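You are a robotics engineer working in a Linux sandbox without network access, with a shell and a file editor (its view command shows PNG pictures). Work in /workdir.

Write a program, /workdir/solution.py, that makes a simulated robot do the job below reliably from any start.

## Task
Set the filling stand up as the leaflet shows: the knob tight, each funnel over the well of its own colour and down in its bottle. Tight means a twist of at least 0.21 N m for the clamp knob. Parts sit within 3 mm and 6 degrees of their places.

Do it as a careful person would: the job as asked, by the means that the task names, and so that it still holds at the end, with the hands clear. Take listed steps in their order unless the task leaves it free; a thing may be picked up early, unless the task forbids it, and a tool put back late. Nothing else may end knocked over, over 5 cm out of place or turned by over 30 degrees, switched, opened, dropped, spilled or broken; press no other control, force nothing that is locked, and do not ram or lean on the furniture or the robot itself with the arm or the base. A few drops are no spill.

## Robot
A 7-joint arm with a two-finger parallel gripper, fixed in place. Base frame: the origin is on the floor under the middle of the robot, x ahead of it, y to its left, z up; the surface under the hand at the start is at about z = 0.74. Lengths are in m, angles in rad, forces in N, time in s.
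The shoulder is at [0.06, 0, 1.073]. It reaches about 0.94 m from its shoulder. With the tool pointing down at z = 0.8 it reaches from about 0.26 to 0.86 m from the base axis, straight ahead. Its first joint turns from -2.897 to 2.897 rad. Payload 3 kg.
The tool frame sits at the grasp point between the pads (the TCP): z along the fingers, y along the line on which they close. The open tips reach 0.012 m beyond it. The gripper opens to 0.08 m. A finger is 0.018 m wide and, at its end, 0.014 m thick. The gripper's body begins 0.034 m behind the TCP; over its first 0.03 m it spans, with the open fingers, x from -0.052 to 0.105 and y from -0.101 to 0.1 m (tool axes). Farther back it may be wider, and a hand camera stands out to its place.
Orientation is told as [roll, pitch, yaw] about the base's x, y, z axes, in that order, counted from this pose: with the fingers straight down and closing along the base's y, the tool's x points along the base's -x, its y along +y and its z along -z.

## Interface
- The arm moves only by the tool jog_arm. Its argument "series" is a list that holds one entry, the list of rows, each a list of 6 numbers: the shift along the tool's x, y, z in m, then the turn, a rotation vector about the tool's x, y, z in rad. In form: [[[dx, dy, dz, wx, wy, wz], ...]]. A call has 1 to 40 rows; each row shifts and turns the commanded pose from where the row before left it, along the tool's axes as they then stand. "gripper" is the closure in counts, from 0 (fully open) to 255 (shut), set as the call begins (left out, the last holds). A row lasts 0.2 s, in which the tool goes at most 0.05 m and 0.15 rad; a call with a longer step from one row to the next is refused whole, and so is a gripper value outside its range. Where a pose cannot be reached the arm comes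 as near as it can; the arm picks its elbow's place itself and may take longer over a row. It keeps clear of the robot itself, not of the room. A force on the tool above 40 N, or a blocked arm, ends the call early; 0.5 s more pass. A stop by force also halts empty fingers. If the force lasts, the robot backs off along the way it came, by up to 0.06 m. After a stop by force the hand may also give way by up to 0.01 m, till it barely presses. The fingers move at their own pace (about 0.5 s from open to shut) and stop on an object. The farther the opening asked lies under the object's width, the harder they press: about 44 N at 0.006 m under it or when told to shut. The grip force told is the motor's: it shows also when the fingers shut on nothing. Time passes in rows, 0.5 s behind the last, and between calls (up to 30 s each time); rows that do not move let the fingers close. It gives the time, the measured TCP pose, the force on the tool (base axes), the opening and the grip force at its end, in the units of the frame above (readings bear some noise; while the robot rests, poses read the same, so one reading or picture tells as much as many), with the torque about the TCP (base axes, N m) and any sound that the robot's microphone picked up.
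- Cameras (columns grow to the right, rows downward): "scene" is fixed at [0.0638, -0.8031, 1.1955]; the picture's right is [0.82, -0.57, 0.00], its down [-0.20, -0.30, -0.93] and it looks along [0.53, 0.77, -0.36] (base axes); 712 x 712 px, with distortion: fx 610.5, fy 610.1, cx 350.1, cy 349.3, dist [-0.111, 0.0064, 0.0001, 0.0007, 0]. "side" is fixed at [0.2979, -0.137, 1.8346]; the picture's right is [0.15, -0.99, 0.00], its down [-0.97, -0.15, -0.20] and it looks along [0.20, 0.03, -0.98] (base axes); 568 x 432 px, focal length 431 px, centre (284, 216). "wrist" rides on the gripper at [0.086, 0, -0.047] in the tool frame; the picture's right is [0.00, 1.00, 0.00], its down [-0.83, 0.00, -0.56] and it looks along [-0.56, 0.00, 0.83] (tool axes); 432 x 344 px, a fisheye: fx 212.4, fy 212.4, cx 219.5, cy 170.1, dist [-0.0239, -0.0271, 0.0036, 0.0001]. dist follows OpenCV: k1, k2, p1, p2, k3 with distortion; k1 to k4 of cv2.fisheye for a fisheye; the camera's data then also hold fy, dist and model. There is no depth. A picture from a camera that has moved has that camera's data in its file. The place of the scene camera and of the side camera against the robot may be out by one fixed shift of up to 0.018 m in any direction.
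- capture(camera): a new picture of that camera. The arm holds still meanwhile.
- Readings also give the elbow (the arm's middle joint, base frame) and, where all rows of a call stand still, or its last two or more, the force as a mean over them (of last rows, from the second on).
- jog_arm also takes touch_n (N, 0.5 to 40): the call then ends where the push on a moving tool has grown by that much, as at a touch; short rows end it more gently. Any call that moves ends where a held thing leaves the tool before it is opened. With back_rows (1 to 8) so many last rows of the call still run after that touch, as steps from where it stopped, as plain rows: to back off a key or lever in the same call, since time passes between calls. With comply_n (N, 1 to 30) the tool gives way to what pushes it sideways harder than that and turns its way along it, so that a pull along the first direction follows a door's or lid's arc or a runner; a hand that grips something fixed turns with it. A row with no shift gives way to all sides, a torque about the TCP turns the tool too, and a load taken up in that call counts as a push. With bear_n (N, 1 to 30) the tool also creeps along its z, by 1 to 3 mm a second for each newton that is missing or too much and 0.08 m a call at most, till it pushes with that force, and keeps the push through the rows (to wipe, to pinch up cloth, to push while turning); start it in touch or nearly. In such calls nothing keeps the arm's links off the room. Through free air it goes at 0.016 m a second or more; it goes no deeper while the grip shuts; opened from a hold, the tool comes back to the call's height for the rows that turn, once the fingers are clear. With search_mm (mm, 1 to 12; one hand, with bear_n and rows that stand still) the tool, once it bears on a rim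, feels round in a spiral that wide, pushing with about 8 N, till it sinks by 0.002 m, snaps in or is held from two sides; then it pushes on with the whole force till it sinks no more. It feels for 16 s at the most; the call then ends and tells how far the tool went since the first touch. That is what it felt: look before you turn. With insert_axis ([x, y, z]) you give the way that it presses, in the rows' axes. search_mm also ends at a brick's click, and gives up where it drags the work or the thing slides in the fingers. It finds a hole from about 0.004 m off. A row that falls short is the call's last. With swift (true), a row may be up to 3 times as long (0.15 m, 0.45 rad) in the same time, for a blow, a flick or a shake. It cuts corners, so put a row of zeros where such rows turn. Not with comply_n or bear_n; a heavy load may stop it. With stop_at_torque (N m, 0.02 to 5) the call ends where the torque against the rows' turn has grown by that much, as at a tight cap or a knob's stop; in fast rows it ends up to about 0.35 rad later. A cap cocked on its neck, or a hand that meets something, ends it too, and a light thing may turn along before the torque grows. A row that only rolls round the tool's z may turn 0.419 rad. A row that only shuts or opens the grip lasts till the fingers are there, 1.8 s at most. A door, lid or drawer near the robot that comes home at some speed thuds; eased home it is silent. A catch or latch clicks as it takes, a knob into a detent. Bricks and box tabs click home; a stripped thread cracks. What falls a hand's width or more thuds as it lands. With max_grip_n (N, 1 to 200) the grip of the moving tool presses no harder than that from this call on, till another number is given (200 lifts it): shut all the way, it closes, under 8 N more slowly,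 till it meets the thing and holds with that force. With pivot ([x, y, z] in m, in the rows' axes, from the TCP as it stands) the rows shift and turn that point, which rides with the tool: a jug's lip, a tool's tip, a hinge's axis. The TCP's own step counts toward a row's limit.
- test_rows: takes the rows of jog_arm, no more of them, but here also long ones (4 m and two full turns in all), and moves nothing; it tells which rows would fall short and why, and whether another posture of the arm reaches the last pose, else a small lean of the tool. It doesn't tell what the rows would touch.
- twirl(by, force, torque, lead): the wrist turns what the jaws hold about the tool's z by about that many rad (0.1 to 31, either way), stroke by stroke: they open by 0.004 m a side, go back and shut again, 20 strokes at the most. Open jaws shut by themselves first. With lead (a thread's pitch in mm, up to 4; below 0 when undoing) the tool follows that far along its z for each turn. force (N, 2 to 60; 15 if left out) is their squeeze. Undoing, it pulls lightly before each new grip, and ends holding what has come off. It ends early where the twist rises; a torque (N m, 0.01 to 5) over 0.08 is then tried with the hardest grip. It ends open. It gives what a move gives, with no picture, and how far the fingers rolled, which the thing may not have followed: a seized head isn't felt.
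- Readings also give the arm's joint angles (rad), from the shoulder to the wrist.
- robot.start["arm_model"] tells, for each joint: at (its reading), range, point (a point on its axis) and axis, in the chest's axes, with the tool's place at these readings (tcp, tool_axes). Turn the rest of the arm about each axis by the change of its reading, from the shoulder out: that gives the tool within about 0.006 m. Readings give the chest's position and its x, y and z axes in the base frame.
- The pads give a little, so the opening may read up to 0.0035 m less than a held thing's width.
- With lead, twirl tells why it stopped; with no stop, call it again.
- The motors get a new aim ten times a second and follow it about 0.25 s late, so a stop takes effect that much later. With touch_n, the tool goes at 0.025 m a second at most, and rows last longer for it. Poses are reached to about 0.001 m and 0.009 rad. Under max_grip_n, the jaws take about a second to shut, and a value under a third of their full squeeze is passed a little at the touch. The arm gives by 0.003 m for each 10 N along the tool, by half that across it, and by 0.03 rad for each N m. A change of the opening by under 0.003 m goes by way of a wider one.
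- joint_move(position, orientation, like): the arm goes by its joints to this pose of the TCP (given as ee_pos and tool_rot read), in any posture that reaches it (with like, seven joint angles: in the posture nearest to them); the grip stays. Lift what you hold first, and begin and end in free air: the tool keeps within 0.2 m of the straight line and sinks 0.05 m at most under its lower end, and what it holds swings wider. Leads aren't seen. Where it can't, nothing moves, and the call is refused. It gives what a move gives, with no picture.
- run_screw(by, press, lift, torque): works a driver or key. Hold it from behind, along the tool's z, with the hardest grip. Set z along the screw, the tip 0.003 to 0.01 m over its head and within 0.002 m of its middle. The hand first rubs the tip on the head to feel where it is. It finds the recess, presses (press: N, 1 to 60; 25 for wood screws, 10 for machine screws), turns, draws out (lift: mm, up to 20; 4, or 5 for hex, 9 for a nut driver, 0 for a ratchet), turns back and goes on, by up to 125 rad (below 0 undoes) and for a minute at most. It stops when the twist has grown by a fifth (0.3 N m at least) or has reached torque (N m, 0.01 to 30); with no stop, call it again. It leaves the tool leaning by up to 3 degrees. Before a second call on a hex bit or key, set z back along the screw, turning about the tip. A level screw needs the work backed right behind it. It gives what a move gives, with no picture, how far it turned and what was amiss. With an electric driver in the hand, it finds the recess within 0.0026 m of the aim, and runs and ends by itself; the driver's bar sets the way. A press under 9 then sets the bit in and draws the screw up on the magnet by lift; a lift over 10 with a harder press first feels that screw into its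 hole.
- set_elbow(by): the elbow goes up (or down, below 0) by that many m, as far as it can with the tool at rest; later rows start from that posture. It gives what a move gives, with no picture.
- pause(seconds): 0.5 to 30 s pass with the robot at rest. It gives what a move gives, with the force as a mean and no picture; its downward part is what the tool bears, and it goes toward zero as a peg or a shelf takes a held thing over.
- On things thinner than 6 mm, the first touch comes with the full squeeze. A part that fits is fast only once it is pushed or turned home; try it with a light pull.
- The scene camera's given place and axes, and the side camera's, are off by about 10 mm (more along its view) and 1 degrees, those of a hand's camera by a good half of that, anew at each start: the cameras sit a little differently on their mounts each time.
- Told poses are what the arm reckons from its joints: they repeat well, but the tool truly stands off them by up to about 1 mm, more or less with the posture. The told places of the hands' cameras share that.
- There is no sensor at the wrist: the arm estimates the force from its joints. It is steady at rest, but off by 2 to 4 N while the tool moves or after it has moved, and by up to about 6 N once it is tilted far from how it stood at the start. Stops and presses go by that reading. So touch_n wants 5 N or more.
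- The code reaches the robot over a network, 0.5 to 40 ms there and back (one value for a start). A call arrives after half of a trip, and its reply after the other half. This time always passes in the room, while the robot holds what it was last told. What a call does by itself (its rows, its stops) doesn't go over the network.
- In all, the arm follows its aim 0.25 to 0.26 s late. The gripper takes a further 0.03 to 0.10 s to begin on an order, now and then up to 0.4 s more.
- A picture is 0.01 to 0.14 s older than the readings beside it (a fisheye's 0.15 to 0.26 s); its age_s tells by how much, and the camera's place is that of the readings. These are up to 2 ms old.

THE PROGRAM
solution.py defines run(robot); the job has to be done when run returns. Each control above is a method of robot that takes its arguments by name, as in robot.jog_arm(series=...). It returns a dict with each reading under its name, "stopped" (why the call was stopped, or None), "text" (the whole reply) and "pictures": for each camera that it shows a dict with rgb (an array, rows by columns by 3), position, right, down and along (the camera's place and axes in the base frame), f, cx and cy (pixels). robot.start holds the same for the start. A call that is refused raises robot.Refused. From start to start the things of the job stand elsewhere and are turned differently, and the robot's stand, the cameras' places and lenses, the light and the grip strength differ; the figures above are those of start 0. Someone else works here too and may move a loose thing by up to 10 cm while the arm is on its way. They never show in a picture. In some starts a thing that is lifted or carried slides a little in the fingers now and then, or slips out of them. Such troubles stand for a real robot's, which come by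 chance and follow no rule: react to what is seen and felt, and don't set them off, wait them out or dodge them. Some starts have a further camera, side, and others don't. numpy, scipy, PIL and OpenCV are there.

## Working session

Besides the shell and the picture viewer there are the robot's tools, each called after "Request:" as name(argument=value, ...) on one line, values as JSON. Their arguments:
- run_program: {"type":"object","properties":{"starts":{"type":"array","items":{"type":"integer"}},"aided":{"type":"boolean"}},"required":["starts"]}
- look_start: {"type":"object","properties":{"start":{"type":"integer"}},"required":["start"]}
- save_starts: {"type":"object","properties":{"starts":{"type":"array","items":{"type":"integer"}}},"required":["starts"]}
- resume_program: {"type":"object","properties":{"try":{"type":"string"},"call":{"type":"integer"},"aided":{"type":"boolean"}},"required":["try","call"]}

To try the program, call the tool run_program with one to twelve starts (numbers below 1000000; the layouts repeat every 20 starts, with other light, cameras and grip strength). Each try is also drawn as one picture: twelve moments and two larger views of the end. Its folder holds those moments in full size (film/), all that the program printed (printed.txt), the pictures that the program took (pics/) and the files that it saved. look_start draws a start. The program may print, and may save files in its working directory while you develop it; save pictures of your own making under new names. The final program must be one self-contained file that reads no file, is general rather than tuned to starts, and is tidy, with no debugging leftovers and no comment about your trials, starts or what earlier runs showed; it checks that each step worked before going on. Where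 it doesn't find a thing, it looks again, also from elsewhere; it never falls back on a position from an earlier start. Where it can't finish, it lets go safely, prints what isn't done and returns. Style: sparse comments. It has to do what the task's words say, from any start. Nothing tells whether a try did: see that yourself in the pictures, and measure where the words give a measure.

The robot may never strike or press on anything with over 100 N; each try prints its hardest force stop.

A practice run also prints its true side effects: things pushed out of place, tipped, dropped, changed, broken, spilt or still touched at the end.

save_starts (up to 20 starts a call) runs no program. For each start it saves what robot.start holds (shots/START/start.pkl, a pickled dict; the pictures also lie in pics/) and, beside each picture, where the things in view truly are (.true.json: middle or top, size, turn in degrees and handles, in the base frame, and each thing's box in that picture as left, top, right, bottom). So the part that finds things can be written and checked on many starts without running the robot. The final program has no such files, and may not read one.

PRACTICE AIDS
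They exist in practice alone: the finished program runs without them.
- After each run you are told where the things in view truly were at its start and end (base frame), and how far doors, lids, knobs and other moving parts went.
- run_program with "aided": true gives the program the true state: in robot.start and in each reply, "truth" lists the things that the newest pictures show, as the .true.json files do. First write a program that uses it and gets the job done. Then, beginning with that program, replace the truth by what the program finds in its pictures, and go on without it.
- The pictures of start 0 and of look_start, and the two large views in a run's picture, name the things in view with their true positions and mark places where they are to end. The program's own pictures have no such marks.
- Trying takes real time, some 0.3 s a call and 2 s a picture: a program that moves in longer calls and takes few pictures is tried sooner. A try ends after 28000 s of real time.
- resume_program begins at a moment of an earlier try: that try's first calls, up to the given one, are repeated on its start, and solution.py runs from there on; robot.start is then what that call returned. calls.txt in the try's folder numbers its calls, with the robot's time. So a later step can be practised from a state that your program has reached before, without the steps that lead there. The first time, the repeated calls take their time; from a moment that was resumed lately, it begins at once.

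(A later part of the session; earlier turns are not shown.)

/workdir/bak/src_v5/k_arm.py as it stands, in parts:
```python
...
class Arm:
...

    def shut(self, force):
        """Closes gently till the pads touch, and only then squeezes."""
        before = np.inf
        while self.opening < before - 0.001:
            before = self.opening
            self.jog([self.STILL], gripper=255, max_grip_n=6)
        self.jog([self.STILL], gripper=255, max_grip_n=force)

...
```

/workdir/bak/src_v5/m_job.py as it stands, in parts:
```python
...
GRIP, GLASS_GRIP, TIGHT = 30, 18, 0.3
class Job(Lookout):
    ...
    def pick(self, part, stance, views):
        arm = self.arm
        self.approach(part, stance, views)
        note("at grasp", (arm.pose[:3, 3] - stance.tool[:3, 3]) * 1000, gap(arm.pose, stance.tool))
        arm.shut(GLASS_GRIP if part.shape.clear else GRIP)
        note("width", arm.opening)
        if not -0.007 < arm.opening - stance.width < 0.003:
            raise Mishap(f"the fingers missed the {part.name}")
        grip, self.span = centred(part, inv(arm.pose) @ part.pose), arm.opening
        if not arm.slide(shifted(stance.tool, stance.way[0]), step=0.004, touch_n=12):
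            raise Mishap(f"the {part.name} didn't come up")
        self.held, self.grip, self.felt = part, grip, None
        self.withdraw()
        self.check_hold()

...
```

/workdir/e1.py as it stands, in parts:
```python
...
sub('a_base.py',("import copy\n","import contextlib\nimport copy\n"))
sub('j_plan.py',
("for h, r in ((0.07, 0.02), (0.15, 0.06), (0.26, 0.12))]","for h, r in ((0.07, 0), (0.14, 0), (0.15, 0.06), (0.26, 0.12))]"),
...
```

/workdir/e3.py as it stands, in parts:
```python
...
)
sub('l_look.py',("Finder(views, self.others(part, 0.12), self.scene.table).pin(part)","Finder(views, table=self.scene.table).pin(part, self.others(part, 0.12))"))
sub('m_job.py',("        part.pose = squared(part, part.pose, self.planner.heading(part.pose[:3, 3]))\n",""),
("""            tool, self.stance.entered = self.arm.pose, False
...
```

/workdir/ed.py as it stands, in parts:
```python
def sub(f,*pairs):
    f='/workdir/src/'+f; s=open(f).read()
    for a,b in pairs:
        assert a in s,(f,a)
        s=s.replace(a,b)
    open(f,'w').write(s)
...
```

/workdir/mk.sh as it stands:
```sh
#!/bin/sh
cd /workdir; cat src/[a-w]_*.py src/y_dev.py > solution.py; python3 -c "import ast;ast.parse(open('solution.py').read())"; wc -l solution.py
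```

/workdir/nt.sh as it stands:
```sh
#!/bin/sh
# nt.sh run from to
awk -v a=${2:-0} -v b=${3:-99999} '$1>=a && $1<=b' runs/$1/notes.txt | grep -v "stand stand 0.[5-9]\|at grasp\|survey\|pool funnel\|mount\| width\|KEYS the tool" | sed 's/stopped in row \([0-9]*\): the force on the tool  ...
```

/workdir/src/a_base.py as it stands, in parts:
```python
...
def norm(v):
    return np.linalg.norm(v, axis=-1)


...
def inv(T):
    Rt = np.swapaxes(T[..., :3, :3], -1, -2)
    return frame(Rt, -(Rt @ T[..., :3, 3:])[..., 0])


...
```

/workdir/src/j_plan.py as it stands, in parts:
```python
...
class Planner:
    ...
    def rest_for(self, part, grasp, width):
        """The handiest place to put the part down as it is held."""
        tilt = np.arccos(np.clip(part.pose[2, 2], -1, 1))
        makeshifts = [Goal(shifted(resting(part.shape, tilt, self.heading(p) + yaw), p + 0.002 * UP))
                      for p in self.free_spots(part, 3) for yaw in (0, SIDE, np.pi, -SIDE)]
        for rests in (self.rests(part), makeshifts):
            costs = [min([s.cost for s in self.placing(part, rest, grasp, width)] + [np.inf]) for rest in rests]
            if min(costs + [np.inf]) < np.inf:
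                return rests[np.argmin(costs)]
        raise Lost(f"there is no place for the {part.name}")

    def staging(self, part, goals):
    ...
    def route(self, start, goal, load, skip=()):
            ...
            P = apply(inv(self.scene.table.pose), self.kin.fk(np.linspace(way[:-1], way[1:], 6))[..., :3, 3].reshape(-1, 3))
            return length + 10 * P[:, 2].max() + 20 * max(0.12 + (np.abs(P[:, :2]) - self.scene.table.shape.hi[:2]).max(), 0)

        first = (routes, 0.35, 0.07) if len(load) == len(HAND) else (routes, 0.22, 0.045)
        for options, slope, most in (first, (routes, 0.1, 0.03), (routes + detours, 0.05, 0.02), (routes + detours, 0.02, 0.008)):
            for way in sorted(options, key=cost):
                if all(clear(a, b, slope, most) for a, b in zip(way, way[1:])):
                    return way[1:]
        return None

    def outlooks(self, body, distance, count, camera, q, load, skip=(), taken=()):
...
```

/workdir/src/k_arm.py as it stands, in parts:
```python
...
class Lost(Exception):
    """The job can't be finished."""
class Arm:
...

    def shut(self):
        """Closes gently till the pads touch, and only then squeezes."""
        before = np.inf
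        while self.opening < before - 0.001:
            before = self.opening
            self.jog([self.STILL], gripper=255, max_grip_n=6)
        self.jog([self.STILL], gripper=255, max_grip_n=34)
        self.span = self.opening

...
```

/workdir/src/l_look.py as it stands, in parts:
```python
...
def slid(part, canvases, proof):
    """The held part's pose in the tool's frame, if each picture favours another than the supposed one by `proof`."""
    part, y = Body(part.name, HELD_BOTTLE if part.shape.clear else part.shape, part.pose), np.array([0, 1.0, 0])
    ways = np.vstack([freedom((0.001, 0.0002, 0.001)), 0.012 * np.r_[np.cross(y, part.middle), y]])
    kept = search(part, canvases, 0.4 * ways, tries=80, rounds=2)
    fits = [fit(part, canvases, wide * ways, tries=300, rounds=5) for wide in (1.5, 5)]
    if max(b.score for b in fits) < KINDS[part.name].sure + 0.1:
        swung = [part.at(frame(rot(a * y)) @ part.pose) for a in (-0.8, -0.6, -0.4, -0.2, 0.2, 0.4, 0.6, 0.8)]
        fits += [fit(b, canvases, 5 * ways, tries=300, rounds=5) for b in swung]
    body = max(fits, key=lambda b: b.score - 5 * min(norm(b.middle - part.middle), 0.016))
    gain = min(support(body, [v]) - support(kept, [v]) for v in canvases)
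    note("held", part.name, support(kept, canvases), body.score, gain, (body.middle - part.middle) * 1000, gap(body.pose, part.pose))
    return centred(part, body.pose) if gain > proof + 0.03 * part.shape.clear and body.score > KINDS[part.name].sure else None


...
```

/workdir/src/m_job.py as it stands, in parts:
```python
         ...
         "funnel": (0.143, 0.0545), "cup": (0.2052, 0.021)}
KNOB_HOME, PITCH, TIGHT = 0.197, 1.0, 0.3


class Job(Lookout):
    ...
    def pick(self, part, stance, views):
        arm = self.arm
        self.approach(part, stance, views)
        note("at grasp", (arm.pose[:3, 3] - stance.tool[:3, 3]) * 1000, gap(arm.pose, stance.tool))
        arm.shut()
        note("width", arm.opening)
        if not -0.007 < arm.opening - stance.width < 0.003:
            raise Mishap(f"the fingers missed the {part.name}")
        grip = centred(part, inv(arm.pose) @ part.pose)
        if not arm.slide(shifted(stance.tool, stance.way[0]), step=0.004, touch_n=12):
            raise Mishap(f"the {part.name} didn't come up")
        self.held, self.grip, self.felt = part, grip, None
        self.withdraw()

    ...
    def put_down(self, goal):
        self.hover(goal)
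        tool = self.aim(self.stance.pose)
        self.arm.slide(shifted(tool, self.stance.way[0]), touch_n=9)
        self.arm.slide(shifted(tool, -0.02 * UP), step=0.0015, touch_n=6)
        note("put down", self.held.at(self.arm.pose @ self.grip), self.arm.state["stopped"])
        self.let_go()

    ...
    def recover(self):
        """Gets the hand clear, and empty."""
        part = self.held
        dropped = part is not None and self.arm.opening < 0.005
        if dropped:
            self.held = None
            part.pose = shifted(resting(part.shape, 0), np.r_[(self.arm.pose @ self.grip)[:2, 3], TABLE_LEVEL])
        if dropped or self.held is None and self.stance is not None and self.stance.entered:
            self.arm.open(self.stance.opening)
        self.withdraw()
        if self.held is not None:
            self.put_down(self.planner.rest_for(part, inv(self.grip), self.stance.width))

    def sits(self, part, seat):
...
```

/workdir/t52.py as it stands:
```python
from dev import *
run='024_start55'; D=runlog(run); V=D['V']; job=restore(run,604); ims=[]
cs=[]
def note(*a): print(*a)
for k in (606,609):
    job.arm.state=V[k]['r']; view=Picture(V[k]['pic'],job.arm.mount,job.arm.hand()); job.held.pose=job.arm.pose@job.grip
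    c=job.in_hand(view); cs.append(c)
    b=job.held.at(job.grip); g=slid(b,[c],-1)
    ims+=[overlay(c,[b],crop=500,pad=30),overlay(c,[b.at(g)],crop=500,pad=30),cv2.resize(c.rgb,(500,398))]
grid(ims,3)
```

View /workdir/v/a.png

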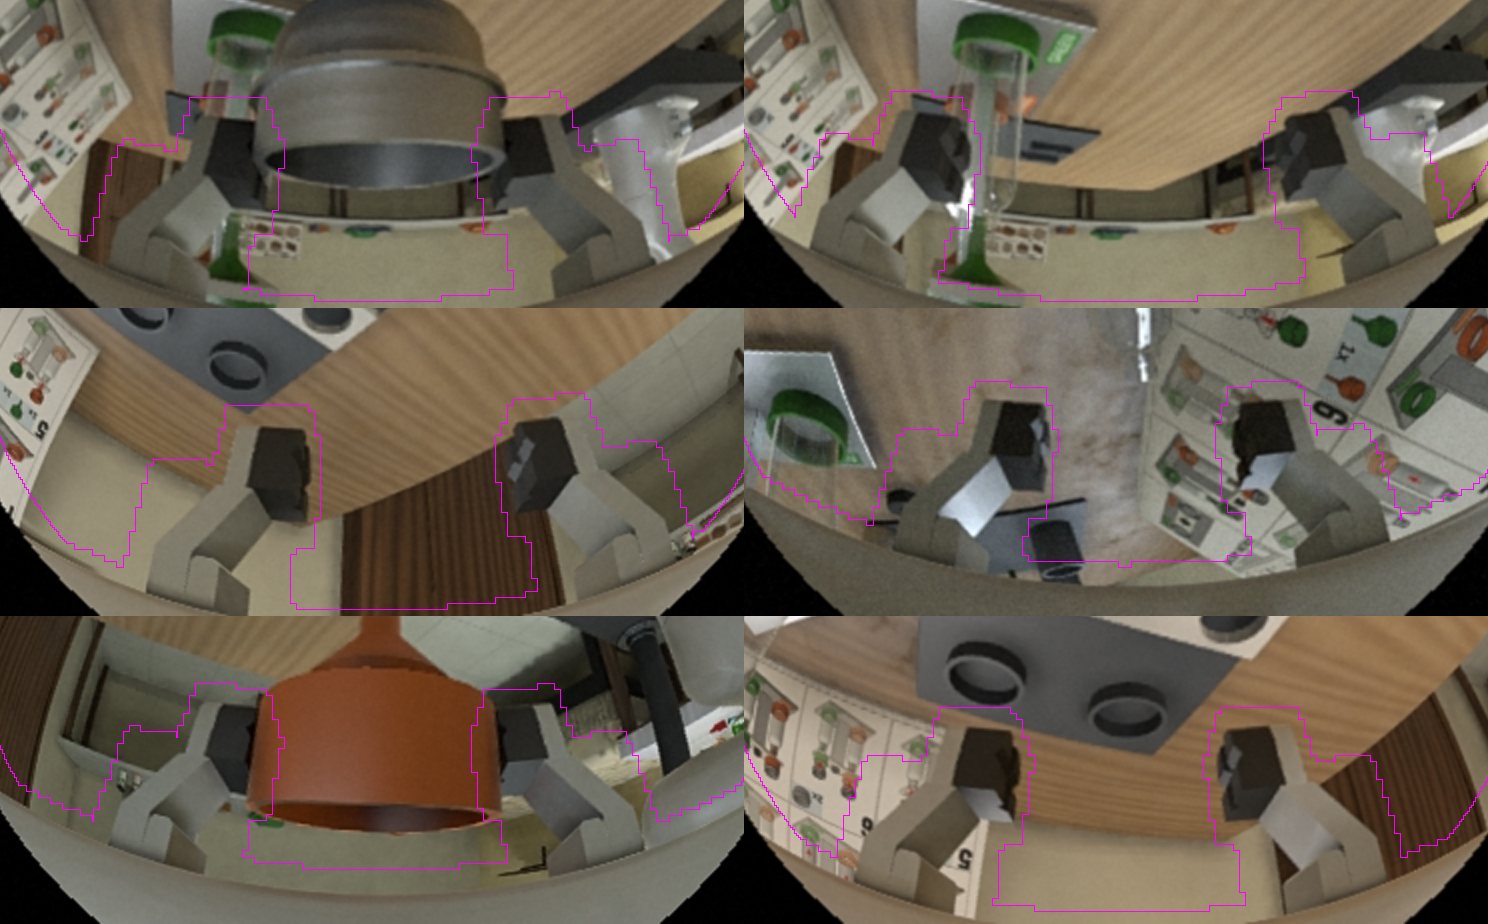

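```bash
cd /workdir; export OMP_NUM_THREADS=1 OPENBLAS_NUM_THREADS=1; cat ed.py; cat > e4.py <<'E'
from ed import *
sub('l_look.py',("b.score - 5 * min(norm(b.middle - part.middle), 0.016))","b.score - (5 if part.shape.clear else 15) * min(norm(b.middle - part.middle), 0.016))"))
sub('k_arm.py',("def shut(self):","def shut(self, force):"),("gripper=255, max_grip_n=34)","gripper=255, max_grip_n=force)"))
sub('m_job.py',("KNOB_HOME, PITCH, TIGHT = 0.197, 1.0, 0.3","KNOB_HOME, PITCH, TIGHT = 0.197, 1.0, 0.3\nGLASS_GRIP, GRIP, HARD_GRIP = 19, 30, 34"),
 ("        arm.shut()\n        note(\"width\"","        arm.shut(GLASS_GRIP if part.shape.clear else GRIP)\n        note(\"width\""),
 ("        arm.shut()\n        while","        arm.shut(HARD_GRIP)\n        while"),
 ("""            self.put_down(self.planner.rest_for(part, inv(self.grip), self.stance.width))
""","""            for grasp in (inv(self.grip), self.stance.grasp):
                rest = self.planner.rest_for(part, grasp, self.stance.width)
                if rest is not None:
                    self.grip = inv(grasp)
                    return self.put_down(rest)
            raise Lost(f"there is no place for the {part.name}")
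"""))
sub('j_plan.py',("""        raise Lost(f"there is no place for the {part.name}")
""","""        return None
"""))
E
python3 e4.py; python3 t52.py; cat t51.py
```

```text
def sub(f,*pairs):
    f='/workdir/src/'+f; s=open(f).read()
    for a,b in pairs:
        assert a in s,(f,a)
        s=s.replace(a,b)
    open(f,'w').write(s)
def between(f,a,b,new):
    f='/workdir/src/'+f; s=open(f).read(); i=s.index(a); j=s.index(b,i) if b else len(s)
    open(f,'w').write(s[:i]+new+s[j:])
"""random displaced parts: does the planner get them home?"""
from dev import *
L=[l.split() for l in open('/tmp/list.txt')]
def setup(run,n,name,rng,mode):
    job=restore(run,n); S=job.scene; names=list(SEATS)
    for nm in names[:names.index(name)]:
        xs=(-WELL_X,WELL_X) if WANTED[nm]==2 else (0,)
        for b,x in zip(S.named(nm),xs):
            b.pose=job.stand.pose@frame(None,(x,0,KNOB_HOME if nm=='knob' else SEATS[nm][0])); job.fitted.append(b)
    parts=S.named(name); part=parts[rng.integers(len(parts))]
    xs=[-WELL_X,WELL_X] if WANTED[name]==2 else [0]
    if len(parts)==2:
        x=xs.pop(rng.integers(2))
        if rng.random()<0.5:
            o=[p for p in parts if p is not part][0]; o.pose=job.stand.pose@frame(None,(x,0,SEATS[name][0])); job.fitted.append(o)
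        elif name!='funnel': xs.append(x)
    tilt=rng.choice(dict(bottle=[0,0,SIDE],bridge=[0],knob=[0,0,0,SIDE,np.pi],funnel=[0,1.27,1.27,np.pi],cup=[0,0,0,np.pi])[name])
    for _ in range(200):
        p=part.middle[:2]+rng.uniform(0.02,0.1)*rot_z(rng.uniform(0,6.28))[:2,0]
        for z in (0.7405,0.7485):
            T=shifted(resting(part.shape,tilt,rng.uniform(0,6.28)),np.r_[p,z])
            B=part_balls(part.shape,T)
            if min(b.sdf(B[:,:3]).min() for b in S.bodies if b is not part)>(-0.003 if z>0.745 else 0.004) and (z<0.745 or any(b.sdf(np.r_[p,0.744][None])[0]<0 for b in S.bodies if 'board' in b.name)):
                if z>0.745 and min(b.sdf(B[B[:,2]>0.756,:3]).min() for b in S.bodies if b is not part)<0.004: continue
                part.pose=T; return job,part,[frame(None,(x,0,SEATS[name][0])) for x in xs],tilt
    return None
def chain(job,part,seats):
    P=job.planner; goals=[job.goal(part,s) for s in seats]; out=''
    for k in range(4):
        cost,stance,goal=P.transfer(part,part.pose,goals)
        if cost>3: cost,stance,goal=min((cost-1,stance,goal),P.staging(part,goals),key=lambda p:p[0])
        if stance is None: return out+' FAIL'
        out+=' %.1f'%cost
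        if goal in goals: return out
        part.pose=goal.pose
        t=np.arccos(goal.pose[2,2].clip(-1,1))
        if t>1.4 and part.name in('funnel','cup','knob'):
            part.pose=shifted(resting(part.shape,dict(funnel=1.27,cup=1.27,knob=SIDE)[part.name],np.arctan2(goal.pose[1,2],goal.pose[0,2])),np.r_[part.middle[:2],0.7405])
    return out+' LOOP'
if __name__=='__main__':
  for seed in (map(int,sys.argv[2:]) if sys.argv[1]=='l' else range(int(sys.argv[1]),int(sys.argv[2]))):
    rng=np.random.default_rng(seed); run,n=L[seed%20]; name=rng.choice(['bottle','bottle','bridge','knob','funnel','funnel','cup','cup'])
    r=setup(run,n,str(name),rng,0)
    if r is None: continue
    job,part,seats,tilt=r; t=time.time(); far=norm(part.middle[:2]-job.arm.kin.shoulder[:2])
    near=[(b.name,round(b.sdf(part_balls(part.shape,part.pose)[:,:3]).min()*1000)) for b in job.scene.near(part,0.03)]
    print(seed,run,name,'t%.0f r%.2f'%(np.degrees(tilt),far),near,chain(job,part,seats),'%.0fs'%(time.time()-t),flush=True)
```

```bash
cd /workdir; for d in runs/024*; do echo "== $d: $(grep -c ' search ' $d/notes.txt) searches; $(grep 'PRINT T' $d/notes.txt | cut -c1-70| tr '\n' ';')"; grep " wind " $d/notes.txt | awk '{printf "%.2f ",$3}'; echo; grep " twirl " $d/notes.txt | cut -c1-120;  grep " sits " $d/notes.txt | sed 's/sits //; s/, / /g' | awk '{printf "%s%s %s %s; ",$2,$3,$4,$5}'; echo; done
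```

```text
== runs/024_start53: 0 searches; 
0.11 -0.03 0.47 0.37 0.74 0.72 0.58 0.54 0.56 
313 twirl None 18.85 0.9561 1.723
314 twirl None 15.71 0.9532 1.731
315 twirl the twist at the wrist rose to the torque asked for 4.346 0.9533 -1.117
bottle[1.55 0.54 1.54]; bottle[-0.61 -0.25 2.9]; bridge[0.37 -0.07 -0.24]; knob[-0.18 0.26 -0.89]; funnel[0.44 0.17 -0.24]; funnel[0.13 0.02 0.03]; cup[0.62 -0.13 -0.65]; cup[0.46 -0.81 -0.46]; 
== runs/024_start54: 0 searches; 
0.11 0.07 0.04 -0.08 -0.10 -0.20 0.34 0.48 0.52 0.39 0.19 
251 twirl None 19.55 0.955 2.073
252 twirl None 15.71 0.9519 2.07
253 twirl the twist at the wrist rose to the torque asked for 2.705 0.9511 1.323
bottle[0.93 -0.02 4.57]; bottle[-1.59 0.53 2.04]; bridge[0.33 0.15 0.19]; knob[-0.23 -0.06 -0.27]; funnel[-0.36 -0.39 0.07]; funnel[0.41 0.28 0.28]; cup[-0.88 1.15 -0.26]; cup[0.12 -0.35 -0.28]; 
== runs/024_start55: 0 searches; 393 PRINT Trying again: the funnel seems to have moved;610 PRINT Trying again: the cup can't be placed as it is held;
0.27 0.14 0.10 -0.01 -0.06 0.32 0.47 0.48 0.60 0.41 0.46 0.51 
335 twirl None 19.37 0.9558 2.075
336 twirl None 15.71 0.9529 2.075
337 twirl the twist at the wrist rose to the torque asked for 2.618 0.9521 1.321
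bottle[0.5 -0.17 0.64]; bottle[0.28 0.5 -3.61]; bridge[0.4 0.58 -0.37]; knob[-0.17 -0.09 -1.17]; funnel[0.27 -0.81 -0.45]; funnel[0.49 0.2 -0.32]; cup[0.1 0.55 -0.86]; 
== runs/024_start56: 1 searches; 
0.27 0.53 0.43 0.41 0.40 
313 twirl None 18.85 0.9568 1.721
314 twirl None 15.71 0.9536 1.716
315 twirl the twist at the wrist rose to the torque asked for 3.787 0.9533 -0.644
bottle[-1.73 -0.32 3.17]; bottle[-0.87 1.69 0.77]; bridge[-0.78 0.42 0.28]; knob[-0.36 -0.03 -0.26]; funnel[-0.81 0.76 0.5]; funnel[-0.29 0.18 0.67]; cup[-0.81 -0.44 0.25]; cup[0.06 0.83 0.03]; 
== runs/024_start57: 6 searches; 
0.22 0.20 0.19 0.28 0.30 0.14 0.19 0.40 0.51 0.35 
376 twirl None 18.85 0.9569 1.691
377 twirl None 15.71 0.9533 1.702
378 twirl the twist at the wrist rose to the torque asked for 3.211 0.9523 -0.848
bottle[-0.47 -0.31 3.75]; bottle[-1.72 -0.62 2.95]; bridge[0.33 0.6 -0.2]; knob[-0.48 0.02 -0.7]; funnel[-1.18 1.47 0.14]; funnel[0.32 0.58 0.28]; cup[0.81 0.56 -0.41]; cup[-0.94 -0.85 -0.32]; 
== runs/024_start58: 0 searches; 
-0.04 -0.08 0.11 -0.15 -0.13 0.34 0.35 0.47 0.57 0.32 
254 twirl None 18.85 0.9539 1.78
255 twirl None 15.53 0.9509 1.607
256 twirl the twist at the wrist rose to the torque asked for 3.892 0.9505 -1.682
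bottle[0.37 0.1 0.92]; bottle[2.59 -0.48 1.71]; bridge[-0.24 0.38 -0.71]; knob[0.34 0.25 -1.37]; funnel[0.16 -1.21 -1.03]; funnel[-0.56 -0.58 -0.63]; cup[-0.0 0.87 -1.23]; cup[-0.28 -0.0 -1.17]; 
== runs/024_start59: 0 searches; 
0.35 0.27 0.31 
271 twirl None 19.2 0.9536 2.065
272 twirl None 15.36 0.9511 1.747
273 twirl the twist at the wrist rose to the torque asked for 3.892 0.9508 -1.323
bottle[-1.41 0.88 1.36]; bottle[-1.28 -1.0 -1.81]; bridge[0.05 -0.49 -0.55]; knob[0.16 -0.06 -1.4]; 
== runs/024_start60: 1 searches; 
0.11 0.07 -0.04 0.22 0.48 0.48 0.44 0.45 0.34 
273 twirl None 19.55 0.9542 2.073
274 twirl None 15.71 0.9501 2.072
275 twirl the twist at the wrist rose to the torque asked for 2.601 0.9502 1.114
bottle[2.5 -0.28 1.84]; bottle[0.16 0.22 2.93]; bridge[0.27 0.3 0.21]; knob[0.05 -0.29 -0.76]; funnel[-0.97 0.5 0.43]; funnel[1.66 -1.63 0.56]; cup[-0.64 -0.27 -0.13]; cup[0.53 -0.81 -0.02]; 
== runs/024_start61: 0 searches; 469 PRINT Trying again: the funnel seems to have moved;
0.11 0.06 -0.02 -0.23 -0.17 0.28 0.32 0.54 0.39 0.62 0.52 0.53 
337 twirl None 19.2 0.9566 2.047
338 twirl None 15.71 0.954 2.063
339 twirl the twist at the wrist rose to the torque asked for 2.862 0.9545 -0.834
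bottle[0.15 1.2 5.66]; bottle[0.17 -1.27 2.74]; bridge[0.31 -0.16 -0.21]; knob[-0.42 0.21 -1.02]; funnel[0.48 0.02 -0.13]; funnel[0.46 0.19 -0.11]; cup[0.15 0.79 -0.62]; cup[0.34 1.51 -0.14]; 
== runs/024_start62: 1 searches; 379 PRINT Trying again: the funnel seems to have moved;
0.09 0.08 0.06 0.01 -0.03 0.37 0.49 0.26 0.39 
259 twirl None 19.2 0.9556 1.97
260 twirl None 15.53 0.9526 1.84
261 twirl the twist at the wrist rose to the torque asked for 3.211 0.9522 -0.894
bottle[1.64 -0.39 2.32]; bottle[-0.23 0.03 2.88]; bridge[-1.05 -0.18 0.1]; knob[-0.4 -0.07 -0.38]; funnel[-0.39 -0.1 0.26]; funnel[-0.75 -1.12 -0.0]; cup[0.05 -0.24 -0.46]; cup[-0.06 -0.61 -0.08]; 
== runs/024_start63: 0 searches; 227 PRINT Trying again: the knob seems to have moved;
0.34 0.34 0.60 0.58 0.46 0.35 
281 twirl None 19.02 0.955 1.904
282 twirl None 15.53 0.9531 1.759
283 twirl the twist at the wrist rose to the torque asked for 3.77 0.9517 -1.23
bottle[-0.7 0.15 2.93]; bottle[-1.81 1.68 0.68]; bridge[-0.32 0.48 -0.16]; knob[0.25 0.14 -0.73]; funnel[0.11 0.02 -0.03]; funnel[-1.0 0.1 -0.24]; cup[-0.02 -0.05 -0.52]; cup[-0.19 0.31 -0.51]; 
== runs/024_start64: 1 searches; 
0.48 0.65 0.50 0.64 0.65 0.49 0.55 
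301 twirl None 18.85 0.9545 1.735
302 twirl None 15.71 0.9516 1.745
303 twirl the twist at the wrist rose to the torque asked for 3.875 0.9519 -1.325
bottle[1.18 -1.8 2.93]; bottle[1.8 1.32 1.15]; bridge[0.45 -0.48 -0.06]; knob[-0.18 0.21 -0.98]; funnel[-0.46 -1.24 0.01]; funnel[0.23 0.27 -0.14]; cup[1.27 -1.91 -0.83]; cup[-0.34 -0.89 -0.41]; 
```

```bash
cd /workdir; export OMP_NUM_THREADS=1 OPENBLAS_NUM_THREADS=1; ./mk.sh; ./nt.sh 024_start59 285 320 170; python3 replay.py 024_start59 400; head -30 t47.py t48.py | cut -c1-200
```

```text
2065 solution.py
285 wind 0.3467 0.0312 -1.1
286 wind 0.2667 0.0314 -1.025
287 wind 0.3067 0.0317 -0.948
299 confirm knob 0.58 at[0.54 0.451 0.945] t0.0; (1.1mm 0.1deg)
310 confirm funnel 0.66 at[0.888 0.335 0.761] t73.6; (1.6mm 1.7deg)
310 PRINT Stopped because the funnel can't be grasped. Not done: funnel cup
311 PRINT cpu 39 calls 311 t 610
halt Lost("the funnel can't be grasped")
==> t47.py <==
from dev import *
job=restore('023_start52',419); P=job.planner
part=[f for f in job.scene.named('funnel') if f.pose[2,2]<0][0]
tried=[]
spot=P.free_spots(part,1)[0]
for least,st in P.picks(part,part.pose,False,7):
    print('least',least)
    for s in st:
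        if novel(s,tried,0.12,0.02):
            G=s.grasp
            print('   %.2f lean %.0f h %.0f'%(s.cost,np.degrees(np.arctan2(G[2,0],-G[2,2])),G[2,3]*1000),[round(min([x.cost for yaw in (0,1.57,3.14,4.71) for x in P.placing(part,Goal(shifted(resting(F

==> t48.py <==
from dev import *
D=runlog('023_start39'); V=D['V']; ks=[k for k in sorted(V) if k<90]
vs=pics([V[k] for k in ks],D['mount']); p=np.array([0.888,0.335,0.762]); ims=[]
for k,v in zip(ks,vs):
    uv=v.project(p)
    if norm(uv-v.c)<205 and 0<uv[1]<344:
        x,y=uv.astype(int); im=cv2.copyMakeBorder(v.rgb,60,60,60,60,0)[y:y+120,x:x+120]; im=cv2.resize(im,None,fx=2.5,fy=2.5,interpolation=cv2.INTER_CUBIC)
        cv2.putText(im,'%d %.2f'%(k,norm(p-v.eye)),(5,20),0,0.7,(255,255,0),2); ims.append(im)
grid(ims,6)
```

Request:
run_program(starts=[65,66,67,68,69,70,71,72,73,74,75,76])

```text
start 65: the program ran to its end; ended at 833 s after 472 calls; force stops 0; side effects: none; picture: runs/025_start65/film.png
truly, at the start (base frame, m): filling stand middle [0.541, -0.012, 0.845], turned -15.0 degrees; funnel bridge middle [0.567, 0.254, 0.765], turned -98.0 degrees; open bottle middle [0.725, 0.066, 0.817], turned -170.0 degrees; filling funnel middle [0.836, -0.398, 0.78], turned 5.0 degrees; strainer cup middle [0.629, -0.513, 0.756], turned -6.0 degrees; open bottle middle [0.803, 0.314, 0.817], turned 122.0 degrees; filling funnel middle [0.607, -0.254, 0.788], turned 175.0 degrees; strainer cup middle [0.469, -0.167, 0.756], turned 74.0 degrees; clamp knob middle [0.584, -0.393, 0.757], turned 176.0 degrees
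truly, at the end (base frame, m): filling stand middle [0.541, -0.012, 0.845], turned -15.0 degrees; funnel bridge middle [0.54, -0.012, 0.932], turned 164.0 degrees; open bottle middle [0.608, -0.03, 0.83], turned 177.0 degrees; filling funnel middle [0.956, -0.357, 0.76], turned 14.0 degrees; strainer cup middle [0.629, -0.513, 0.756], turned -6.0 degrees; open bottle middle [0.474, 0.006, 0.83], turned -148.0 degrees; filling funnel middle [0.605, -0.031, 0.923], turned 16.0 degrees; strainer cup middle [0.469, -0.167, 0.756], turned 74.0 degrees; clamp knob middle [0.541, -0.012, 0.946], turned -175.0 degrees; leaflet middle [0.918, -0.084, 0.873], turned -86.0 degrees; parts board middle [0.658, -0.32, 0.772], turned -90.0 degrees
Trying again: the part has slipped
Trying again: the funnel seems to have moved
Stopped because the funnel can't be grasped. Not done: funnel, cup
cpu 51 calls 472 t 833

start 66: the program ran to its end; ended at 1062 s after 601 calls; force stops 0; side effects: none; picture: runs/025_start66/film.png
truly, at the start (base frame, m): filling stand middle [0.521, -0.205, 0.845], turned -89.0 degrees; funnel bridge middle [0.583, 0.07, 0.765], turned -90.0 degrees; open bottle middle [0.687, -0.189, 0.817], turned -6.0 degrees; filling funnel middle [0.687, -0.498, 0.788], turned -32.0 degrees; strainer cup middle [0.636, -0.34, 0.761], turned 88.0 degrees; open bottle middle [0.427, 0.024, 0.817], turned 22.0 degrees; filling funnel middle [0.721, -0.365, 0.788], turned 98.0 degrees; strainer cup middle [0.497, -0.524, 0.756], turned -24.0 degrees; clamp knob middle [0.387, -0.302, 0.749], turned 43.0 degrees; parts board middle [0.658, 0.07, 0.751], turned -90.0 degrees
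truly, at the end (base frame, m): filling stand middle [0.522, -0.205, 0.845], turned -90.0 degrees; funnel bridge middle [0.523, -0.206, 0.932], turned -90.0 degrees; open bottle middle [0.523, -0.273, 0.83], turned -38.0 degrees; filling funnel middle [0.524, -0.138, 0.923], turned -83.0 degrees; strainer cup middle [0.523, -0.137, 0.961], turned 85.0 degrees; open bottle middle [0.523, -0.136, 0.83], turned -36.0 degrees; filling funnel middle [0.522, -0.273, 0.923], turned -72.0 degrees; strainer cup middle [0.523, -0.273, 0.961], turned 170.0 degrees; clamp knob middle [0.522, -0.205, 0.946], turned 11.0 degrees; parts board middle [0.658, -0.47, 0.772], turned -90.0 degrees; leaflet middle [0.913, -0.202, 0.873], turned -96.0 degrees
Trying again: the part has slipped
cpu 62 calls 601 t 1062

start 67: the program ran to its end; ended at 1144 s after 671 calls; force stops 0; side effects: none; picture: runs/025_start67/film.png
truly, at the start (base frame, m): filling stand middle [0.429, 0.297, 0.845], turned 41.0 degrees; funnel bridge middle [0.327, 0.568, 0.765], turned -45.0 degrees; open bottle middle [0.296, 0.811, 0.764], turned -142.0 degrees; filling funnel middle [0.652, 0.105, 0.78], turned -159.0 degrees; strainer cup middle [0.734, 0.423, 0.756], turned -41.0 degrees; open bottle middle [0.356, 0.431, 0.817], turned -32.0 degrees; filling funnel middle [0.605, 0.233, 0.788], turned 2.0 degrees; strainer cup middle [0.563, 0.487, 0.756], turned -1.0 degrees; clamp knob middle [0.706, 0.277, 0.757], turned -75.0 degrees; parts board middle [0.38, 0.621, 0.751], turned -45.0 degrees
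truly, at the end (base frame, m): filling stand middle [0.429, 0.297, 0.845], turned 40.0 degrees; funnel bridge middle [0.429, 0.296, 0.932], turned -139.0 degrees; open bottle middle [0.479, 0.34, 0.83], turned -117.0 degrees; filling funnel middle [0.377, 0.253, 0.923], turned -131.0 degrees; strainer cup middle [0.377, 0.253, 0.961], turned 117.0 degrees; open bottle middle [0.379, 0.253, 0.83], turned -73.0 degrees; filling funnel middle [0.481, 0.34, 0.923], turned 41.0 degrees; strainer cup middle [0.481, 0.34, 0.961], turned 9.0 degrees; clamp knob middle [0.429, 0.297, 0.946], turned -92.0 degrees
Trying again: the knob isn't tight yet
Trying again: the cup seems to have moved
cpu 72 calls 671 t 1144

start 68: the program ran to its end; ended at 972 s after 547 calls; force stops 0; side effects: none; picture: runs/025_start68/film.png
truly, at the start (base frame, m): filling stand middle [0.439, 0.011, 0.845], turned -101.0 degrees; funnel bridge middle [0.582, 0.313, 0.765], turned -86.0 degrees; open bottle middle [0.857, 0.361, 0.764], turned 94.0 degrees; filling funnel middle [0.579, -0.209, 0.788], turned -131.0 degrees; strainer cup middle [0.59, 0.011, 0.756], turned -146.0 degrees; open bottle middle [0.711, 0.266, 0.825], turned -86.0 degrees; filling funnel middle [0.602, 0.113, 0.78], turned -144.0 degrees; strainer cup middle [0.612, -0.321, 0.764], turned 6.0 degrees; clamp knob middle [0.651, -0.251, 0.757], turned -23.0 degrees; parts board middle [0.657, 0.318, 0.751], turned -86.0 degrees
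truly, at the end (base frame, m): filling stand middle [0.439, 0.011, 0.845], turned -101.0 degrees; funnel bridge middle [0.44, 0.011, 0.932], turned -101.0 degrees; open bottle middle [0.427, -0.056, 0.83], turned 110.0 degrees; filling funnel middle [0.452, 0.078, 0.923], turned -100.0 degrees; strainer cup middle [0.427, -0.056, 0.961], turned -145.0 degrees; open bottle middle [0.451, 0.077, 0.83], turned -106.0 degrees; filling funnel middle [0.427, -0.056, 0.923], turned -173.0 degrees; strainer cup middle [0.452, 0.078, 0.961], turned 47.0 degrees; clamp knob middle [0.439, 0.011, 0.946], turned -53.0 degrees
cpu 66 calls 547 t 972

start 69: the program ran to its end; ended at 1004 s after 568 calls; force stops 0; side effects: none; picture: runs/025_start69/film.png
truly, at the start (base frame, m): filling stand middle [0.657, 0.227, 0.845], turned -81.0 degrees; funnel bridge middle [0.562, 0.57, 0.765], turned -94.0 degrees; open bottle middle [0.685, 0.361, 0.774], turned -9.0 degrees; filling funnel middle [0.666, -0.072, 0.788], turned 89.0 degrees; strainer cup middle [0.819, -0.166, 0.756], turned 102.0 degrees; open bottle middle [0.509, 0.343, 0.817], turned -131.0 degrees; filling funnel middle [0.825, -0.043, 0.78], turned -142.0 degrees; strainer cup middle [0.593, -0.103, 0.764], turned -88.0 degrees; clamp knob middle [0.522, 0.246, 0.749], turned -146.0 degrees; parts board middle [0.658, -0.02, 0.772], turned -90.0 degrees
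truly, at the end (base frame, m): filling stand middle [0.657, 0.227, 0.845], turned -81.0 degrees; funnel bridge middle [0.657, 0.228, 0.932], turned -81.0 degrees; open bottle middle [0.668, 0.161, 0.83], turned 122.0 degrees; filling funnel middle [0.647, 0.294, 0.923], turned 169.0 degrees; strainer cup middle [0.667, 0.16, 0.961], turned 131.0 degrees; open bottle middle [0.646, 0.294, 0.83], turned -144.0 degrees; filling funnel middle [0.668, 0.16, 0.923], turned 163.0 degrees; strainer cup middle [0.647, 0.295, 0.961], turned -51.0 degrees; clamp knob middle [0.657, 0.227, 0.946], turned 169.0 degrees; leaflet middle [0.904, 0.239, 0.873], turned -91.0 degrees; parts board middle [0.658, -0.02, 0.772], turned -90.0 degrees
Trying again: the part has slipped
cpu 59 calls 568 t 1004

start 70: the program ran to its end; ended at 956 s after 558 calls; force stops 0; side effects: none; picture: runs/025_start70/film.png
truly, at the start (base frame, m): filling stand middle [0.546, 0.437, 0.845], turned -124.0 degrees; funnel bridge middle [0.292, 0.603, 0.765], turned -45.0 degrees; open bottle middle [0.207, 0.757, 0.817], turned 133.0 degrees; filling funnel middle [0.776, 0.252, 0.788], turned 81.0 degrees; strainer cup middle [0.662, 0.232, 0.764], turned 58.0 degrees; open bottle middle [0.486, 0.565, 0.817], turned 179.0 degrees; filling funnel middle [0.628, 0.126, 0.78], turned -147.0 degrees; strainer cup middle [0.746, 0.065, 0.756], turned 80.0 degrees; clamp knob middle [0.448, 0.151, 0.749], turned -92.0 degrees; parts board middle [0.727, 0.274, 0.772], turned -45.0 degrees
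truly, at the end (base frame, m): filling stand middle [0.546, 0.437, 0.845], turned -124.0 degrees; funnel bridge middle [0.547, 0.436, 0.932], turned -124.0 degrees; open bottle middle [0.584, 0.494, 0.83], turned 116.0 degrees; filling funnel middle [0.585, 0.493, 0.923], turned -66.0 degrees; strainer cup middle [0.509, 0.38, 0.961], turned 77.0 degrees; open bottle middle [0.508, 0.381, 0.83], turned 159.0 degrees; filling funnel middle [0.509, 0.38, 0.923], turned -47.0 degrees; strainer cup middle [0.585, 0.493, 0.961], turned -117.0 degrees; clamp knob middle [0.546, 0.437, 0.946], turned -107.0 degrees; parts board middle [0.727, 0.274, 0.772], turned -45.0 degrees
cpu 54 calls 558 t 956

start 71: the program ran to its end; ended at 1324 s after 789 calls; force stops 0; side effects: filler strainer0 on the floor; picture: runs/025_start71/film.png
truly, at the start (base frame, m): filling stand middle [0.597, -0.09, 0.845], turned 171.0 degrees; funnel bridge middle [0.54, 0.133, 0.765], turned -82.0 degrees; open bottle middle [0.602, 0.243, 0.825], turned 14.0 degrees; filling funnel middle [0.699, -0.527, 0.788], turned -25.0 degrees; strainer cup middle [0.67, -0.365, 0.764], turned -94.0 degrees; open bottle middle [0.733, -0.066, 0.764], turned 164.0 degrees; filling funnel middle [0.531, -0.22, 0.78], turned -83.0 degrees; strainer cup middle [0.454, -0.544, 0.756], turned -91.0 degrees; clamp knob middle [0.766, -0.097, 0.749], turned -144.0 degrees; parts board middle [0.614, 0.143, 0.751], turned -82.0 degrees
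truly, at the end (base frame, m): filling stand middle [0.597, -0.09, 0.845], turned 171.0 degrees; funnel bridge middle [0.596, -0.09, 0.932], turned -9.0 degrees; open bottle middle [0.664, -0.1, 0.83], turned 15.0 degrees; filling funnel middle [0.665, -0.101, 0.923], turned 139.0 degrees; strainer cup middle [-0.896, -0.574, 0.027], turned 124.0 degrees; open bottle middle [0.531, -0.081, 0.83], turned -48.0 degrees; filling funnel middle [0.53, -0.079, 0.923], turned -42.0 degrees; strainer cup middle [0.666, -0.102, 0.961], turned -55.0 degrees; clamp knob middle [0.597, -0.09, 0.946], turned 162.0 degrees; leaflet middle [0.913, -0.12, 0.873], turned -85.0 degrees; parts board middle [0.614, 0.143, 0.751], turned -82.0 degrees
Trying again: the part has slipped
Trying again: the fingers missed the bridge
Trying again: the fingers missed the bridge
Trying again: the part has slipped
Stopped because the cup can't be grasped. Not done: cup
cpu 103 calls 789 t 1324

start 72: the program ran to its end; ended at 1353 s after 682 calls; force stops 0; side effects: none; picture: runs/025_start72/film.png
truly, at the start (base frame, m): filling stand middle [0.592, -0.066, 0.845], turned 85.0 degrees; funnel bridge middle [0.528, 0.273, 0.765], turned -111.0 degrees; open bottle middle [0.798, 0.177, 0.764], turned -110.0 degrees; filling funnel middle [0.888, -0.337, 0.78], turned 95.0 degrees; strainer cup middle [0.457, -0.326, 0.756], turned -14.0 degrees; open bottle middle [0.455, 0.033, 0.817], turned 96.0 degrees; filling funnel middle [0.642, -0.3, 0.788], turned 101.0 degrees; strainer cup middle [0.542, -0.496, 0.756], turned 68.0 degrees; clamp knob middle [0.479, -0.108, 0.749], turned -129.0 degrees
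truly, at the end (base frame, m): filling stand middle [0.59, -0.066, 0.845], turned 82.0 degrees; funnel bridge middle [0.59, -0.066, 0.932], turned -98.0 degrees; open bottle middle [0.579, -0.133, 0.83], turned 38.0 degrees; filling funnel middle [0.581, -0.133, 0.923], turned 121.0 degrees; strainer cup middle [0.58, -0.133, 0.961], turned -169.0 degrees; open bottle middle [0.6, 0.002, 0.83], turned 33.0 degrees; filling funnel middle [0.601, 0.002, 0.923], turned 131.0 degrees; strainer cup middle [0.601, 0.002, 0.961], turned 119.0 degrees; clamp knob middle [0.59, -0.066, 0.946], turned -163.0 degrees; leaflet middle [0.922, -0.071, 0.873], turned -91.0 degrees; parts board middle [0.598, 0.246, 0.751], turned -111.0 degrees; parts board middle [0.648, -0.304, 0.772], turned -91.0 degrees
Trying again: the knob isn't tight yet
Trying again: the knob isn't tight yet
Trying again: the knob isn't tight yet
cpu 76 calls 682 t 1353

start 73: the program ran to its end; ended at 1182 s after 686 calls; force stops 0; side effects: none; picture: runs/025_start73/film.png
truly, at the start (base frame, m): filling stand middle [0.617, -0.002, 0.845], turned -7.0 degrees; funnel bridge middle [0.583, 0.22, 0.765], turned -90.0 degrees; open bottle middle [0.863, 0.302, 0.764], turned -82.0 degrees; filling funnel middle [0.852, -0.334, 0.78], turned -8.0 degrees; strainer cup middle [0.482, -0.344, 0.756], turned 54.0 degrees; open bottle middle [0.457, 0.229, 0.817], turned -171.0 degrees; filling funnel middle [0.647, -0.468, 0.78], turned 48.0 degrees; strainer cup middle [0.454, -0.245, 0.756], turned 44.0 degrees; clamp knob middle [0.717, -0.183, 0.749], turned -138.0 degrees
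truly, at the end (base frame, m): filling stand middle [0.616, -0.002, 0.845], turned -7.0 degrees; funnel bridge middle [0.616, -0.003, 0.932], turned 173.0 degrees; open bottle middle [0.55, 0.006, 0.83], turned 10.0 degrees; filling funnel middle [0.547, 0.005, 0.923], turned -102.0 degrees; strainer cup middle [0.546, 0.006, 0.961], turned 93.0 degrees; open bottle middle [0.683, -0.012, 0.83], turned 178.0 degrees; filling funnel middle [0.682, -0.011, 0.923], turned -124.0 degrees; strainer cup middle [0.682, -0.012, 0.961], turned 74.0 degrees; clamp knob middle [0.616, -0.002, 0.946], turned -171.0 degrees; leaflet middle [0.916, -0.068, 0.873], turned -94.0 degrees; parts board middle [0.658, 0.22, 0.751], turned -90.0 degrees; parts board middle [0.658, -0.32, 0.772], turned -90.0 degrees
Trying again: the bottle seems to have moved
cpu 78 calls 686 t 1182

start 74: the program ran to its end; ended at 968 s after 551 calls; force stops 0; side effects: none; picture: runs/025_start74/film.png
truly, at the start (base frame, m): filling stand middle [0.618, 0.269, 0.845], turned -36.0 degrees; funnel bridge middle [0.683, 0.52, 0.765], turned -90.0 degrees; open bottle middle [0.571, 0.549, 0.817], turned 156.0 degrees; filling funnel middle [0.906, -0.008, 0.78], turned -55.0 degrees; strainer cup middle [0.85, -0.115, 0.763], turned -28.0 degrees; open bottle middle [0.812, 0.358, 0.817], turned 30.0 degrees; filling funnel middle [0.818, 0.133, 0.763], turned -160.0 degrees; strainer cup middle [0.697, -0.028, 0.764], turned 149.0 degrees; clamp knob middle [0.732, -0.148, 0.749], turned -23.0 degrees; parts board middle [0.75, -0.005, 0.772], turned -86.0 degrees
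truly, at the end (base frame, m): filling stand middle [0.618, 0.269, 0.845], turned -36.0 degrees; funnel bridge middle [0.618, 0.268, 0.932], turned 144.0 degrees; open bottle middle [0.565, 0.308, 0.83], turned 117.0 degrees; filling funnel middle [0.562, 0.308, 0.923], turned -54.0 degrees; strainer cup middle [0.563, 0.308, 0.961], turned 33.0 degrees; open bottle middle [0.673, 0.228, 0.83], turned -9.0 degrees; filling funnel middle [0.674, 0.228, 0.923], turned -96.0 degrees; strainer cup middle [0.673, 0.228, 0.961], turned 169.0 degrees; clamp knob middle [0.618, 0.269, 0.946], turned -33.0 degrees; leaflet middle [1.011, 0.265, 0.873], turned -85.0 degrees; parts board middle [0.75, -0.005, 0.772], turned -86.0 degrees; parts board middle [0.758, 0.52, 0.751], turned -90.0 degrees
cpu 55 calls 551 t 968

start 75: the program ran to its end; ended at 1038 s after 573 calls; force stops 0; side effects: none; picture: runs/025_start75/film.png
truly, at the start (base frame, m): filling stand middle [0.658, -0.099, 0.845], turned -95.0 degrees; funnel bridge middle [0.564, 0.171, 0.765], turned -96.0 degrees; open bottle middle [0.833, 0.182, 0.817], turned -94.0 degrees; filling funnel middle [0.776, -0.523, 0.78], turned -38.0 degrees; strainer cup middle [0.485, -0.218, 0.756], turned 87.0 degrees; open bottle middle [0.694, 0.355, 0.764], turned -179.0 degrees; filling funnel middle [0.56, -0.533, 0.78], turned -133.0 degrees; strainer cup middle [0.616, -0.34, 0.764], turned -173.0 degrees; clamp knob middle [0.642, -0.248, 0.75], turned 132.0 degrees; parts board middle [0.639, 0.163, 0.751], turned -96.0 degrees; leaflet middle [0.899, -0.109, 0.873], turned -90.0 degrees
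truly, at the end (base frame, m): filling stand middle [0.656, -0.098, 0.845], turned -95.0 degrees; funnel bridge middle [0.657, -0.098, 0.932], turned -95.0 degrees; open bottle middle [0.663, -0.031, 0.83], turned -168.0 degrees; filling funnel middle [0.663, -0.031, 0.923], turned -41.0 degrees; strainer cup middle [0.664, -0.031, 0.961], turned 109.0 degrees; open bottle middle [0.651, -0.165, 0.83], turned 158.0 degrees; filling funnel middle [0.65, -0.164, 0.923], turned -162.0 degrees; strainer cup middle [0.65, -0.165, 0.961], turned -148.0 degrees; clamp knob middle [0.656, -0.098, 0.946], turned 85.0 degrees; leaflet middle [0.899, -0.109, 0.873], turned -90.0 degrees; parts board middle [0.658, -0.37, 0.772], turned -90.0 degrees
Trying again: the part has slipped
cpu 62 calls 573 t 1038

start 76: the program ran to its end; ended at 1016 s after 569 calls; force stops 0; side effects: none; picture: runs/025_start76/film.png
truly, at the start (base frame, m): filling stand middle [0.417, 0.296, 0.845], turned 41.0 degrees; funnel bridge middle [0.279, 0.571, 0.765], turned -55.0 degrees; open bottle middle [0.48, 0.776, 0.764], turned -58.0 degrees; filling funnel middle [0.85, 0.142, 0.788], turned 157.0 degrees; strainer cup middle [0.587, 0.391, 0.756], turned -144.0 degrees; open bottle middle [0.51, 0.485, 0.817], turned -146.0 degrees; filling funnel middle [0.568, 0.575, 0.78], turned 67.0 degrees; strainer cup middle [0.775, 0.071, 0.764], turned -91.0 degrees; clamp knob middle [0.685, 0.445, 0.749], turned -129.0 degrees; parts board middle [0.34, 0.614, 0.751], turned -55.0 degrees
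truly, at the end (base frame, m): filling stand middle [0.417, 0.296, 0.845], turned 41.0 degrees; funnel bridge middle [0.416, 0.296, 0.932], turned -138.0 degrees; open bottle middle [0.467, 0.339, 0.83], turned 172.0 degrees; filling funnel middle [0.365, 0.25, 0.923], turned -24.0 degrees; strainer cup middle [0.467, 0.34, 0.961], turned -135.0 degrees; open bottle middle [0.365, 0.253, 0.83], turned -137.0 degrees; filling funnel middle [0.468, 0.34, 0.923], turned 137.0 degrees; strainer cup middle [0.365, 0.25, 0.961], turned -52.0 degrees; clamp knob middle [0.417, 0.296, 0.946], turned -149.0 degrees
cpu 68 calls 569 t 1016
```

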